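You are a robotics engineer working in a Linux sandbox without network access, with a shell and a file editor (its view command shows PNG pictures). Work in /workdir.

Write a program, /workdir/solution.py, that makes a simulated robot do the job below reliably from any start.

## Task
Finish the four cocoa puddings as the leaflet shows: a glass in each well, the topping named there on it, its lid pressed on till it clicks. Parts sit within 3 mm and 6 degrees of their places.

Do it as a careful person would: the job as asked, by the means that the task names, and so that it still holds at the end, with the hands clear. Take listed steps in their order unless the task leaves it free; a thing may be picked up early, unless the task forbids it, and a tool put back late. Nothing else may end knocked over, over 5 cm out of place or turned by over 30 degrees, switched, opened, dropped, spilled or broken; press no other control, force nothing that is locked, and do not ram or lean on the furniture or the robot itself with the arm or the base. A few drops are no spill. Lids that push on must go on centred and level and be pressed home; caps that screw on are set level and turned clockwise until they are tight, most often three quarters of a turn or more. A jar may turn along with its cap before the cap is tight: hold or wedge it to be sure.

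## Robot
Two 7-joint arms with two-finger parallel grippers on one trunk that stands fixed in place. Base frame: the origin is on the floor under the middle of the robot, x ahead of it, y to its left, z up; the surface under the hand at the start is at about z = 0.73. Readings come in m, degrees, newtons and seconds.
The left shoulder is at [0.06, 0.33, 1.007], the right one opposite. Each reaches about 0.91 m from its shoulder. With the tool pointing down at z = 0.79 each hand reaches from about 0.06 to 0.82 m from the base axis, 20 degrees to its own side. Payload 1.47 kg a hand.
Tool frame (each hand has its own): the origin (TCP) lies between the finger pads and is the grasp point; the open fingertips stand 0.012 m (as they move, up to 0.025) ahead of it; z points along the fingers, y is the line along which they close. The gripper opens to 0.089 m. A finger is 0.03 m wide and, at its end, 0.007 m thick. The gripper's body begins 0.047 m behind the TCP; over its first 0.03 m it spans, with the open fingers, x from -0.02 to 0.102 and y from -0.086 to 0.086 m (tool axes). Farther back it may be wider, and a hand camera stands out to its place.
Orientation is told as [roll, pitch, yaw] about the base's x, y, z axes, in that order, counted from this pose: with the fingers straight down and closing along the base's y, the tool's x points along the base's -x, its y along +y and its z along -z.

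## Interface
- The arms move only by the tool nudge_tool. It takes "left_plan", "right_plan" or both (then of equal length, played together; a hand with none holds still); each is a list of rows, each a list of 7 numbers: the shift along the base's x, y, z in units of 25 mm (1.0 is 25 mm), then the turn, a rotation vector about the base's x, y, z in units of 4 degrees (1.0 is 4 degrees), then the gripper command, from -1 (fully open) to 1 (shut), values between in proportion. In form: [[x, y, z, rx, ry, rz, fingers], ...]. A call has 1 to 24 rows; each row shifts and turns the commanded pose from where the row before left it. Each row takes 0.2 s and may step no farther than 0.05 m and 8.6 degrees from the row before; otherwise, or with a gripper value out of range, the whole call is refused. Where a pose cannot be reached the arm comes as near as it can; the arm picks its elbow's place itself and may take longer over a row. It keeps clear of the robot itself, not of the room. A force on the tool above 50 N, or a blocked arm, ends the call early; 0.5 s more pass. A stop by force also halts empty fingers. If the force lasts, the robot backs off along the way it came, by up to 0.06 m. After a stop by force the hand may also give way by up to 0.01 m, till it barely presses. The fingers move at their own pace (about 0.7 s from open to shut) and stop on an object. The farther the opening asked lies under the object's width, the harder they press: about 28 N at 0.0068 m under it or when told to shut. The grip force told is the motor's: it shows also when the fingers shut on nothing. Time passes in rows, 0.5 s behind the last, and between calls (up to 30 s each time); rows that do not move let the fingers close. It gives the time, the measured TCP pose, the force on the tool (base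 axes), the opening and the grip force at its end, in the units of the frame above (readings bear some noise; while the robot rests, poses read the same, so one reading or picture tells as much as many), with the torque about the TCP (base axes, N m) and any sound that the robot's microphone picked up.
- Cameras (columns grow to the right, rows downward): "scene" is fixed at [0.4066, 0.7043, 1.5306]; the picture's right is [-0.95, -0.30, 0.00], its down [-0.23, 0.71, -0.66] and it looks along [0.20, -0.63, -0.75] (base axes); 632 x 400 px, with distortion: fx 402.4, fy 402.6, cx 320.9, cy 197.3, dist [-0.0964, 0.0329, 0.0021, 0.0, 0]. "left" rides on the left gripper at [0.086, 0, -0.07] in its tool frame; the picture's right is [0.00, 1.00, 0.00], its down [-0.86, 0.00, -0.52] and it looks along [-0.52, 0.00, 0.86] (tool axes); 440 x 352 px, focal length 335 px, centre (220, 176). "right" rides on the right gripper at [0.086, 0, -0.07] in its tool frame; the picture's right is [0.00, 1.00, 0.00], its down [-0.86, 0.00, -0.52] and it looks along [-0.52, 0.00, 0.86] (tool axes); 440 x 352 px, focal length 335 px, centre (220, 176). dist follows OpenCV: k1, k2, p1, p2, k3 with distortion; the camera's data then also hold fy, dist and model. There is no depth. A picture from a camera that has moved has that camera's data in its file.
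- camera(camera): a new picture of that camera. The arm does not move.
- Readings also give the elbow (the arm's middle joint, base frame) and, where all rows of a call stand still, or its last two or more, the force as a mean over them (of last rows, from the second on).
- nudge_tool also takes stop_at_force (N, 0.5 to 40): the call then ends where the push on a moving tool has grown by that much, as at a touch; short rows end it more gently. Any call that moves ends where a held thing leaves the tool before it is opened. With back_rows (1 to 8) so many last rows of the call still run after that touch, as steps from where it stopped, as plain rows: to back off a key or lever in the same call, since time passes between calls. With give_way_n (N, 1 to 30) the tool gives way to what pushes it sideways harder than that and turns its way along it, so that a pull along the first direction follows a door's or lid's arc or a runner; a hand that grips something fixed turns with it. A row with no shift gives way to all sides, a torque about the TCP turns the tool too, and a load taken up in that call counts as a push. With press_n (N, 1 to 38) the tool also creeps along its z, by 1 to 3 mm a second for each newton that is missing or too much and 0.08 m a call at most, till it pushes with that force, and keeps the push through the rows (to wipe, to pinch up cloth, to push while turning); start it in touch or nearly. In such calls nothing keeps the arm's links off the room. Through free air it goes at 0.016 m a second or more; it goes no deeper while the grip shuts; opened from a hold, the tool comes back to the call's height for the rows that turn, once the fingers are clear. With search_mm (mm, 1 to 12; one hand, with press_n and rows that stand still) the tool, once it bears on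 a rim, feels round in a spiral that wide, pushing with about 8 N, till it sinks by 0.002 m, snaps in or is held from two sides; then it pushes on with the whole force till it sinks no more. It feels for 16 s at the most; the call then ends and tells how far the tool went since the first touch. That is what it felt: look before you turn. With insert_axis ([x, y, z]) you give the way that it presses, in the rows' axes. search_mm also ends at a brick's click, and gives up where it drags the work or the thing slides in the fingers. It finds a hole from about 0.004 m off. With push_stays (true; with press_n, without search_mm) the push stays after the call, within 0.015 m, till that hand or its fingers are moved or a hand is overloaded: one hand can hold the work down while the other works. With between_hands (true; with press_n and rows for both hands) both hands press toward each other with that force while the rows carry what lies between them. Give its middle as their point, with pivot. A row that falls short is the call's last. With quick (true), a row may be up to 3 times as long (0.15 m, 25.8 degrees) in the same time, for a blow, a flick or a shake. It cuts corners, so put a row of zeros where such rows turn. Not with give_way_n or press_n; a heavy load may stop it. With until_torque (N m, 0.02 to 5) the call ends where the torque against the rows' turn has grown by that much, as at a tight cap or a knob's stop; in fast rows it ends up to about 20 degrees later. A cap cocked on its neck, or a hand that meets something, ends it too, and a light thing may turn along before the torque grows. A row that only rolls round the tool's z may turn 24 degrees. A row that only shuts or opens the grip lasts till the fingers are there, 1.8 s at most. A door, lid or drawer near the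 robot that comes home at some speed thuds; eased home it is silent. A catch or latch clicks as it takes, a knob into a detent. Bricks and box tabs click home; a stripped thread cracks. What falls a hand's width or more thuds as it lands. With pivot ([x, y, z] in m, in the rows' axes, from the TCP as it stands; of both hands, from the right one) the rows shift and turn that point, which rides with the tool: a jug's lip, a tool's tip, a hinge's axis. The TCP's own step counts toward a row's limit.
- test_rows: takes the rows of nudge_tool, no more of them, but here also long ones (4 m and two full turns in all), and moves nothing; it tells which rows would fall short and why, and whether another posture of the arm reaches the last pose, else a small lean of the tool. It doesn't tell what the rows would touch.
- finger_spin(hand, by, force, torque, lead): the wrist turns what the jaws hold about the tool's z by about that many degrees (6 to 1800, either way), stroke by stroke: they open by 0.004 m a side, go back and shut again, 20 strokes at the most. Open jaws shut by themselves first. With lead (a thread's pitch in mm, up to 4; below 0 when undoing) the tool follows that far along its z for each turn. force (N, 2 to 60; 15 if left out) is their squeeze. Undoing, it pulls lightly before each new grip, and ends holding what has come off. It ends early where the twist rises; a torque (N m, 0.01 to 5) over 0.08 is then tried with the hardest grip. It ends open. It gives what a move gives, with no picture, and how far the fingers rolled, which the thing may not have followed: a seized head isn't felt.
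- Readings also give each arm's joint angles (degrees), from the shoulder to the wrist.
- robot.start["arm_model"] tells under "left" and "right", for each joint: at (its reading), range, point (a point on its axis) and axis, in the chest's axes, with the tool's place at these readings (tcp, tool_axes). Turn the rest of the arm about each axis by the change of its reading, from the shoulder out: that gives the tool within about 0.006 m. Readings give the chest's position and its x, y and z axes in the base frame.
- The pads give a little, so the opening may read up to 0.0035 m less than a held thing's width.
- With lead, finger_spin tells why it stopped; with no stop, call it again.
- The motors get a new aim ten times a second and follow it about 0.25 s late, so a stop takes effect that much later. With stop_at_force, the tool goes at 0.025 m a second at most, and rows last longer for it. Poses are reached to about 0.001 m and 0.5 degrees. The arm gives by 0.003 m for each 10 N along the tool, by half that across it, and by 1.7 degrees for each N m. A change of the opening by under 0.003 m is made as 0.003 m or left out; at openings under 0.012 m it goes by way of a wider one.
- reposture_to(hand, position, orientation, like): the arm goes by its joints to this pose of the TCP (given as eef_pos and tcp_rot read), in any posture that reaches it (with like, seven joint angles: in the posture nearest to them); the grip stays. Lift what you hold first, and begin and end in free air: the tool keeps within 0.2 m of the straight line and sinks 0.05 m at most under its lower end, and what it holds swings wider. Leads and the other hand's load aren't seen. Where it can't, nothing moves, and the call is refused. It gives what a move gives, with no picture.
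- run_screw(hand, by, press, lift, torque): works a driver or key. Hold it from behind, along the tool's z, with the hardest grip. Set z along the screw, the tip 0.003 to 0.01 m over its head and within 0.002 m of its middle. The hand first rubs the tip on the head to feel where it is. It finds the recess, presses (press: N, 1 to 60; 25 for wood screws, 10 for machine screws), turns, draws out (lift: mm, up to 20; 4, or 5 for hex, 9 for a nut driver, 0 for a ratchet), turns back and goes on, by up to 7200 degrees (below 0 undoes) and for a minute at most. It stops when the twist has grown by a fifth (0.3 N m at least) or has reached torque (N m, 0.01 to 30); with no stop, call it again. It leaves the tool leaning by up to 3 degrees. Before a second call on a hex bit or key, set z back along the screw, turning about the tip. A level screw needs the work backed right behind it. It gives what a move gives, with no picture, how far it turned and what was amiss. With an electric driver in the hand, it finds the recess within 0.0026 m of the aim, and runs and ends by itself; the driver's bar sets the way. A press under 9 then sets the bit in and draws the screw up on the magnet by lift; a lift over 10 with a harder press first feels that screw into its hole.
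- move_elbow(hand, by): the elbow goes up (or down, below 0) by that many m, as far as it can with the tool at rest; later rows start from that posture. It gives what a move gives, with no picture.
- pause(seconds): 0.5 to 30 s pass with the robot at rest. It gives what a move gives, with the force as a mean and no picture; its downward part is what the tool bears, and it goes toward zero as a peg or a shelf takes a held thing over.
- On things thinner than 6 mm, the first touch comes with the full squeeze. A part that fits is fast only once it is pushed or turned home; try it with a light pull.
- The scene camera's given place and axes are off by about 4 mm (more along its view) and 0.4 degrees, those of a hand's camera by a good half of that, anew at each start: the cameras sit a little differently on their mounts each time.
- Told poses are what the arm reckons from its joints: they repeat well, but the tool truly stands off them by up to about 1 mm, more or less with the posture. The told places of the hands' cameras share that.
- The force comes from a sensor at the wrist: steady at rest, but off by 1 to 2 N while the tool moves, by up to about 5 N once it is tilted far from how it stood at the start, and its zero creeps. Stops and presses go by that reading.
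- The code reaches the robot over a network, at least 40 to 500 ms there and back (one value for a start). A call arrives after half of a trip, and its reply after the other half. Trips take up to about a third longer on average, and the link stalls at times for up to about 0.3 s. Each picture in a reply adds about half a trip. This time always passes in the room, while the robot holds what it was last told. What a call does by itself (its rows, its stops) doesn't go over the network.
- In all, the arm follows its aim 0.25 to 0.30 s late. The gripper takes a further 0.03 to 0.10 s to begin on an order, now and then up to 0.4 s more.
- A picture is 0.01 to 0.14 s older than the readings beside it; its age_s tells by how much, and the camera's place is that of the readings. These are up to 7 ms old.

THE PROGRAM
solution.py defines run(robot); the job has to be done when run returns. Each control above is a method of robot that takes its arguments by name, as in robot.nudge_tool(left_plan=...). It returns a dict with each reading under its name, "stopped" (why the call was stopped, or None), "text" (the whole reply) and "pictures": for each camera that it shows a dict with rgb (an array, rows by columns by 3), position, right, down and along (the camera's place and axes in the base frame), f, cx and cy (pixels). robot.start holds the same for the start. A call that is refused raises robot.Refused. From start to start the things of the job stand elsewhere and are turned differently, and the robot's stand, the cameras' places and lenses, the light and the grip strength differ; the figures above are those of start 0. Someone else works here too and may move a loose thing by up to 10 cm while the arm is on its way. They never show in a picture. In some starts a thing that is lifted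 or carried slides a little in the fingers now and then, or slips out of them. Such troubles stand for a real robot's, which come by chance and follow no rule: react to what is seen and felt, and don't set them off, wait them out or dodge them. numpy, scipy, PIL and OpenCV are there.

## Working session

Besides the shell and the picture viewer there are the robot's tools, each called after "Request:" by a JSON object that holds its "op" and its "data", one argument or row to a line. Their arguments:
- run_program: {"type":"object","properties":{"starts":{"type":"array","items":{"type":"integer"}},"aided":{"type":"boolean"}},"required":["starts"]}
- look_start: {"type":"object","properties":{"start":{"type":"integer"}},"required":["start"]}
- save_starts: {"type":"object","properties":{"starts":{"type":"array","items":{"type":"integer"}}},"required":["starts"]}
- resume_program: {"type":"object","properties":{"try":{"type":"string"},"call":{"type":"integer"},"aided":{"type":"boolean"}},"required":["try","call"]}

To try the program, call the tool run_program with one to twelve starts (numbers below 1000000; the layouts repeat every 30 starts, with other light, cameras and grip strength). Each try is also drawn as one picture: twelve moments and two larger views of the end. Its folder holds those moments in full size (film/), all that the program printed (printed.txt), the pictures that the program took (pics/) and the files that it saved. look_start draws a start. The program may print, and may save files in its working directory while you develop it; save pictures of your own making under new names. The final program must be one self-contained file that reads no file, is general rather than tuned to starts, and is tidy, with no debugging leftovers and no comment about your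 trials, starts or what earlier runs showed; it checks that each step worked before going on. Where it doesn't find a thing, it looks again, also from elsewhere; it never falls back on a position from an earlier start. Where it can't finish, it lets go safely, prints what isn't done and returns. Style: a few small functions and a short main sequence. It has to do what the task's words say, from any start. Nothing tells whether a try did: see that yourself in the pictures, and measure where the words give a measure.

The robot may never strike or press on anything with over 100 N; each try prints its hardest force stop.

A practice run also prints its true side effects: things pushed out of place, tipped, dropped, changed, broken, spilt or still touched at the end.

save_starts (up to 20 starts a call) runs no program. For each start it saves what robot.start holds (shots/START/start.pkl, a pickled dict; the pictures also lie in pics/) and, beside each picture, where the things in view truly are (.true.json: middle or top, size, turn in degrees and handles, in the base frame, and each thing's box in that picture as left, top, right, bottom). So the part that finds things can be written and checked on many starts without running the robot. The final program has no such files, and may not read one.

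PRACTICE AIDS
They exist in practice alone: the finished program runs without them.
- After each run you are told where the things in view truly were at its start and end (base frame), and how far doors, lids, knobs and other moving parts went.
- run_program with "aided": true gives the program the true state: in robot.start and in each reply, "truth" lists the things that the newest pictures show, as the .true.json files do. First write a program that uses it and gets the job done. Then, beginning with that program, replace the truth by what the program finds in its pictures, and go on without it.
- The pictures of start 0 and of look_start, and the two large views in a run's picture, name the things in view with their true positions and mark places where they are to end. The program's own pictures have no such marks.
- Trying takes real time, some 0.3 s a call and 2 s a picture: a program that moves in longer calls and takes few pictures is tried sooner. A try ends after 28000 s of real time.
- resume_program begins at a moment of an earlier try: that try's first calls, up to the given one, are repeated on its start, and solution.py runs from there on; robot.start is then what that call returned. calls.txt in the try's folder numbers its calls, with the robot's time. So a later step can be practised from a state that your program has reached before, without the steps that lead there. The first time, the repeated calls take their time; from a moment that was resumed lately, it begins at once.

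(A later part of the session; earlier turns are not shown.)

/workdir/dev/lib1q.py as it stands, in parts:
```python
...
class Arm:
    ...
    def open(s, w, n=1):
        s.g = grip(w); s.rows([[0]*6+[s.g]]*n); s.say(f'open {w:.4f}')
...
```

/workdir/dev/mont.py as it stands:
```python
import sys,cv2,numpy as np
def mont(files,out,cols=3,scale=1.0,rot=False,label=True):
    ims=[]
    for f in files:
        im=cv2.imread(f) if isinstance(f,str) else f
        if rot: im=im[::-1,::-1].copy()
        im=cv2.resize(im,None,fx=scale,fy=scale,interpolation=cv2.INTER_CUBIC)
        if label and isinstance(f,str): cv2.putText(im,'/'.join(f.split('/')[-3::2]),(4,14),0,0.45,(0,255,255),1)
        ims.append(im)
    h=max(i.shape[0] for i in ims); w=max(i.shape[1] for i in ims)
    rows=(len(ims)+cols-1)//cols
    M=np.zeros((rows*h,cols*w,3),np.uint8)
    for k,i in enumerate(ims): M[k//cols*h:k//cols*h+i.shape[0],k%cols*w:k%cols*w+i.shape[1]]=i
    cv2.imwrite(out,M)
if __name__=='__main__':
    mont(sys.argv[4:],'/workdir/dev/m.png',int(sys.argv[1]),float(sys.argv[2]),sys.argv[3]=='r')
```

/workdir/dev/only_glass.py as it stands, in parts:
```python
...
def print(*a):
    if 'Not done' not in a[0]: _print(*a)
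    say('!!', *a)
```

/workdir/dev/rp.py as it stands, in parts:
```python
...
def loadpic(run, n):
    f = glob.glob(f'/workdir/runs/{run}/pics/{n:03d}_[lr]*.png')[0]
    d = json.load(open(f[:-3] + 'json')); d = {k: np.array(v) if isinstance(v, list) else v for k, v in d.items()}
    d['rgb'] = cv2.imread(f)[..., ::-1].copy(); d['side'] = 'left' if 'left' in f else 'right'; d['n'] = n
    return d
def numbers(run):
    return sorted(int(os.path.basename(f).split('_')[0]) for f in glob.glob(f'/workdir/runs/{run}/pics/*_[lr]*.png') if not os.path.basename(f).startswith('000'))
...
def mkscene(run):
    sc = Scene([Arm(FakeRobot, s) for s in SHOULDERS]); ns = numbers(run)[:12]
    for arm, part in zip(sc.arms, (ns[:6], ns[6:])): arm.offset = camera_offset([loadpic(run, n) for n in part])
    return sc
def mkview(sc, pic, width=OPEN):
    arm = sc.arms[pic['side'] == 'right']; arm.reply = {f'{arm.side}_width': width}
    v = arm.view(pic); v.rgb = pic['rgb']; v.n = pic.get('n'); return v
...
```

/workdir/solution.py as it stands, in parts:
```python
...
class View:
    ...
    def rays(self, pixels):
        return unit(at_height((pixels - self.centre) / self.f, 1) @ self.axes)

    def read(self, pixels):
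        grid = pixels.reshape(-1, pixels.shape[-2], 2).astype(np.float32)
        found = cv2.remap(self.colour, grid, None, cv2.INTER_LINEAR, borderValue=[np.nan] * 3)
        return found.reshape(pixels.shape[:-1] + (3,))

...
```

View /workdir/dev/retry_193.png

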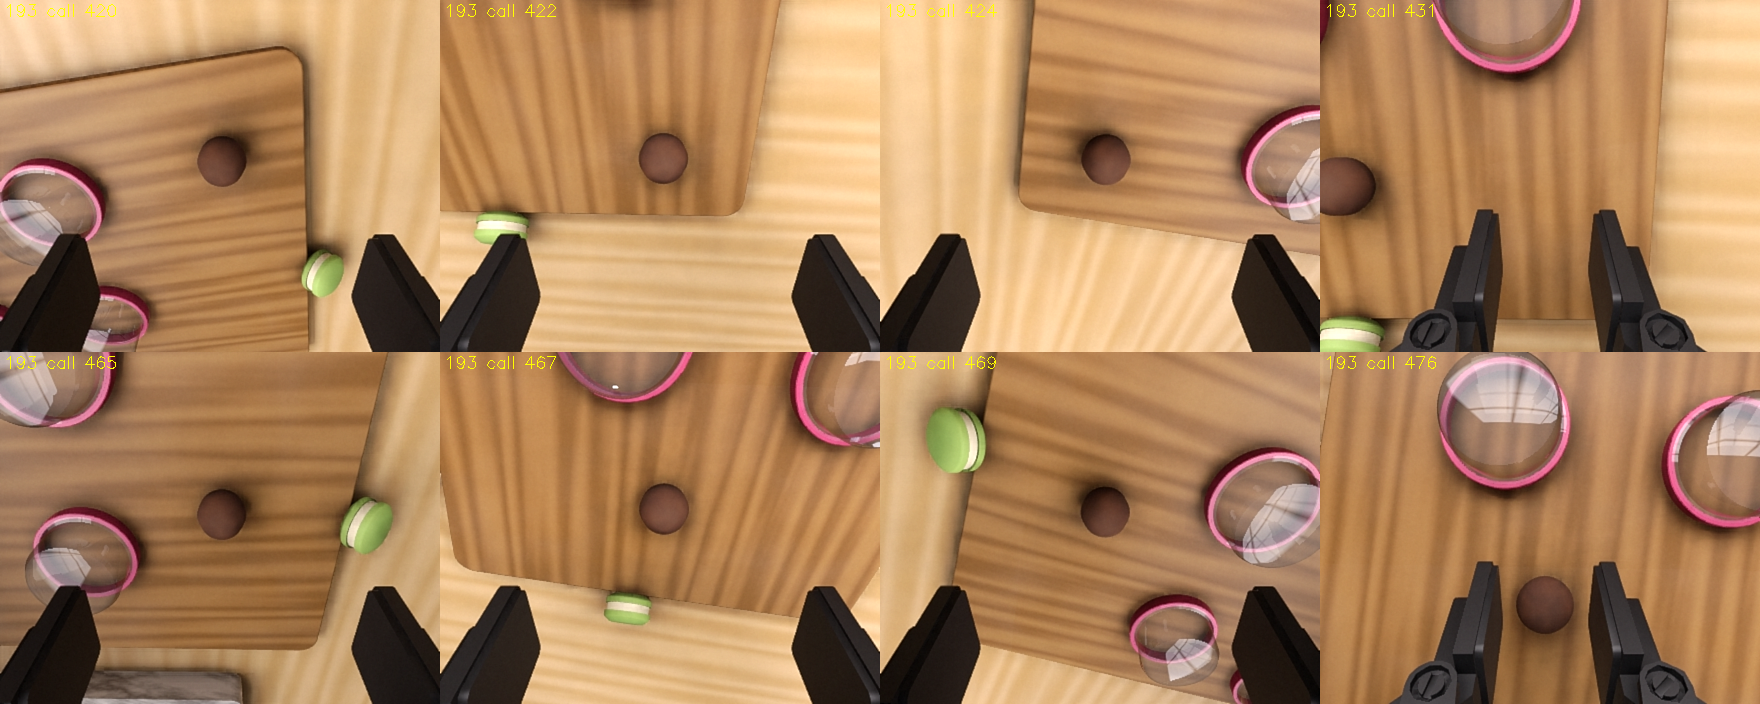

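View /workdir/dev/retry_195.png

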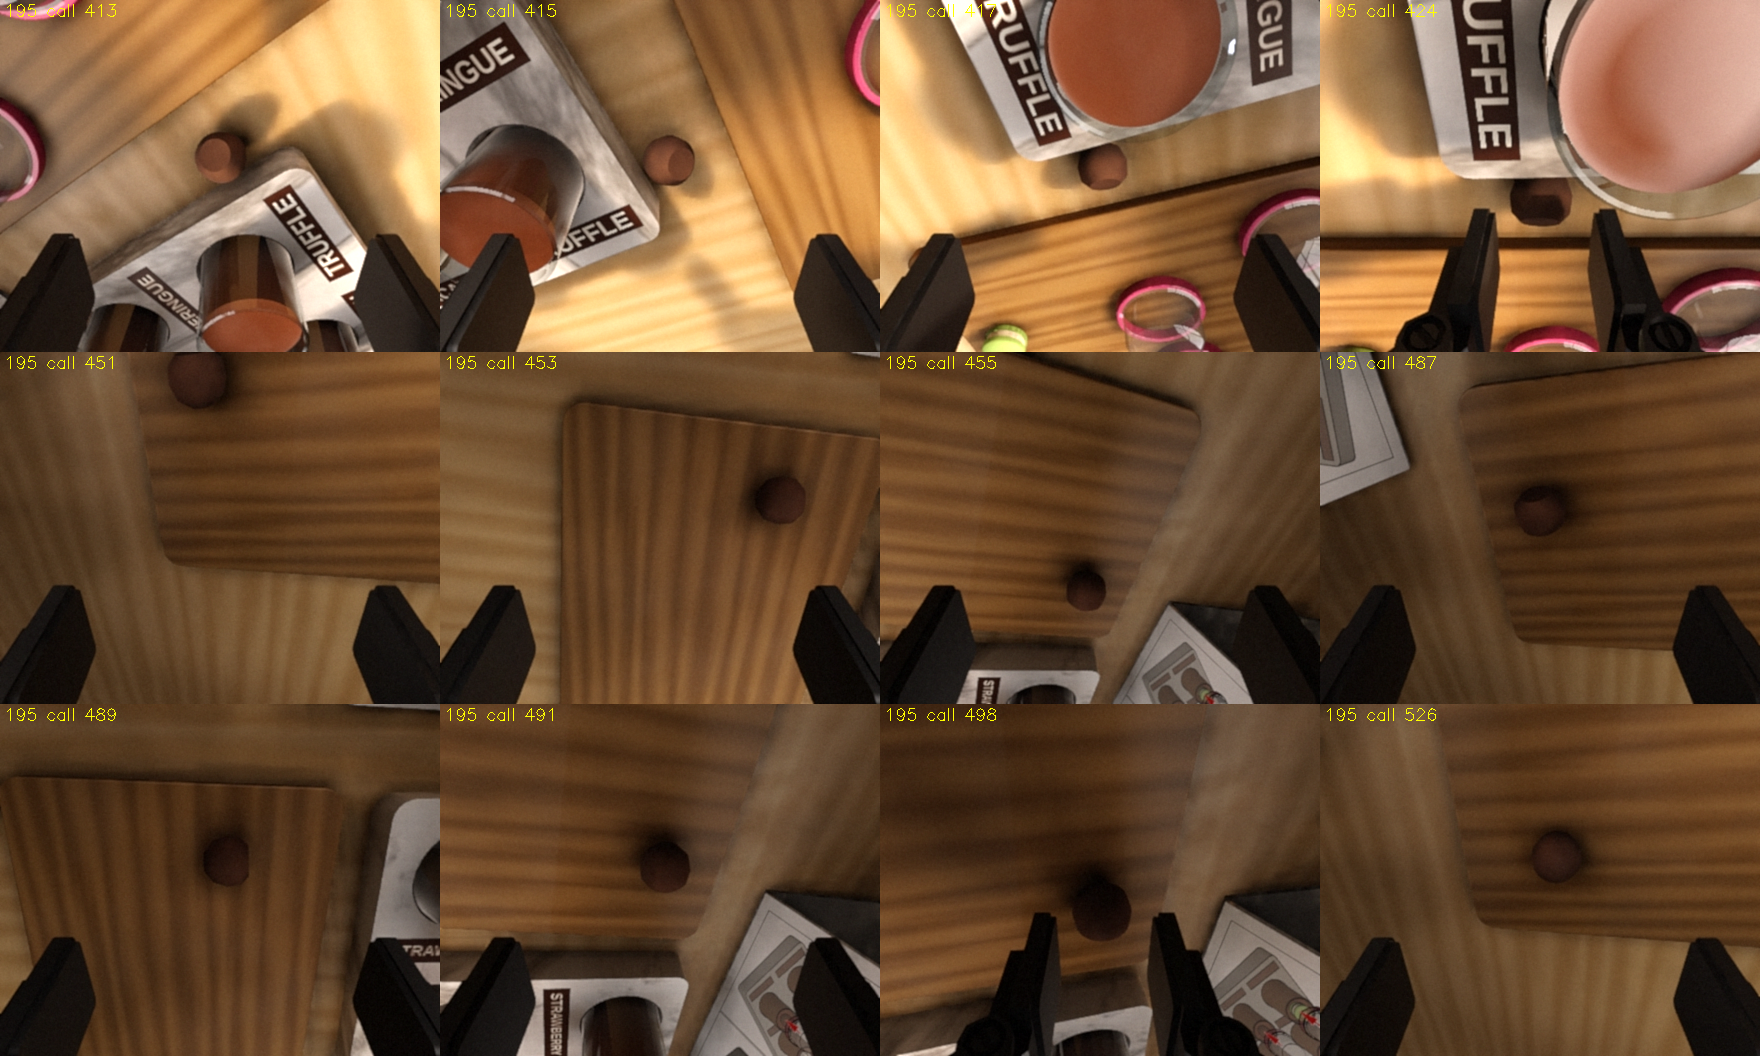

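```bash
cd /workdir && cat > dev/chk_retry2.py <<'E'
exec(open('/workdir/dev/rp.py').read())
run = '026_start195'; ns = numbers(run)
calls = [int(l.split()[0]) for l in open(f'/workdir/runs/{run}/calls.txt') if l.strip().endswith('camera')]
P = dict(zip(calls, ns)); sc = mkscene(run)
for c, px in ((453, (222, 158)), (453, (340, 147))):
    v = mkview(sc, loadpic(run, P[c])); r = v.rays(np.array(px, float)); print(c, px, v.eye + r * (0.751 - v.eye[2]) / r[2])
E
python3 dev/chk_retry2.py; for d in runs/025_* runs/026_*; do echo "$d $(md5sum < $d/solution.py | cut -c1-8) [$(cat $d/printed.txt | tr '\n' ';')]"; done; md5sum solution.py
```

```text
453 (222, 158) [0.749 0.402 0.751]
453 (340, 147) [0.761 0.339 0.751]
runs/025_start175 ee422c95 []
runs/025_start176 ee422c95 []
runs/025_start178 ee422c95 []
runs/025_start179 ee422c95 []
runs/025_start183 ee422c95 []
runs/025_start199 ee422c95 []
runs/026_start186 ee422c95 []
runs/026_start193 ee422c95 [Trying again: the truffle does not show where it is looked for;]
runs/026_start195 ee422c95 [Trying again: no truffle is seen where it is looked for;]
runs/026_start197 ee422c95 []
runs/026_start200 ee422c95 []
runs/026_start211 ee422c95 []
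ee422c9516434cdf9d01861f8ff73d33  solution.py
```

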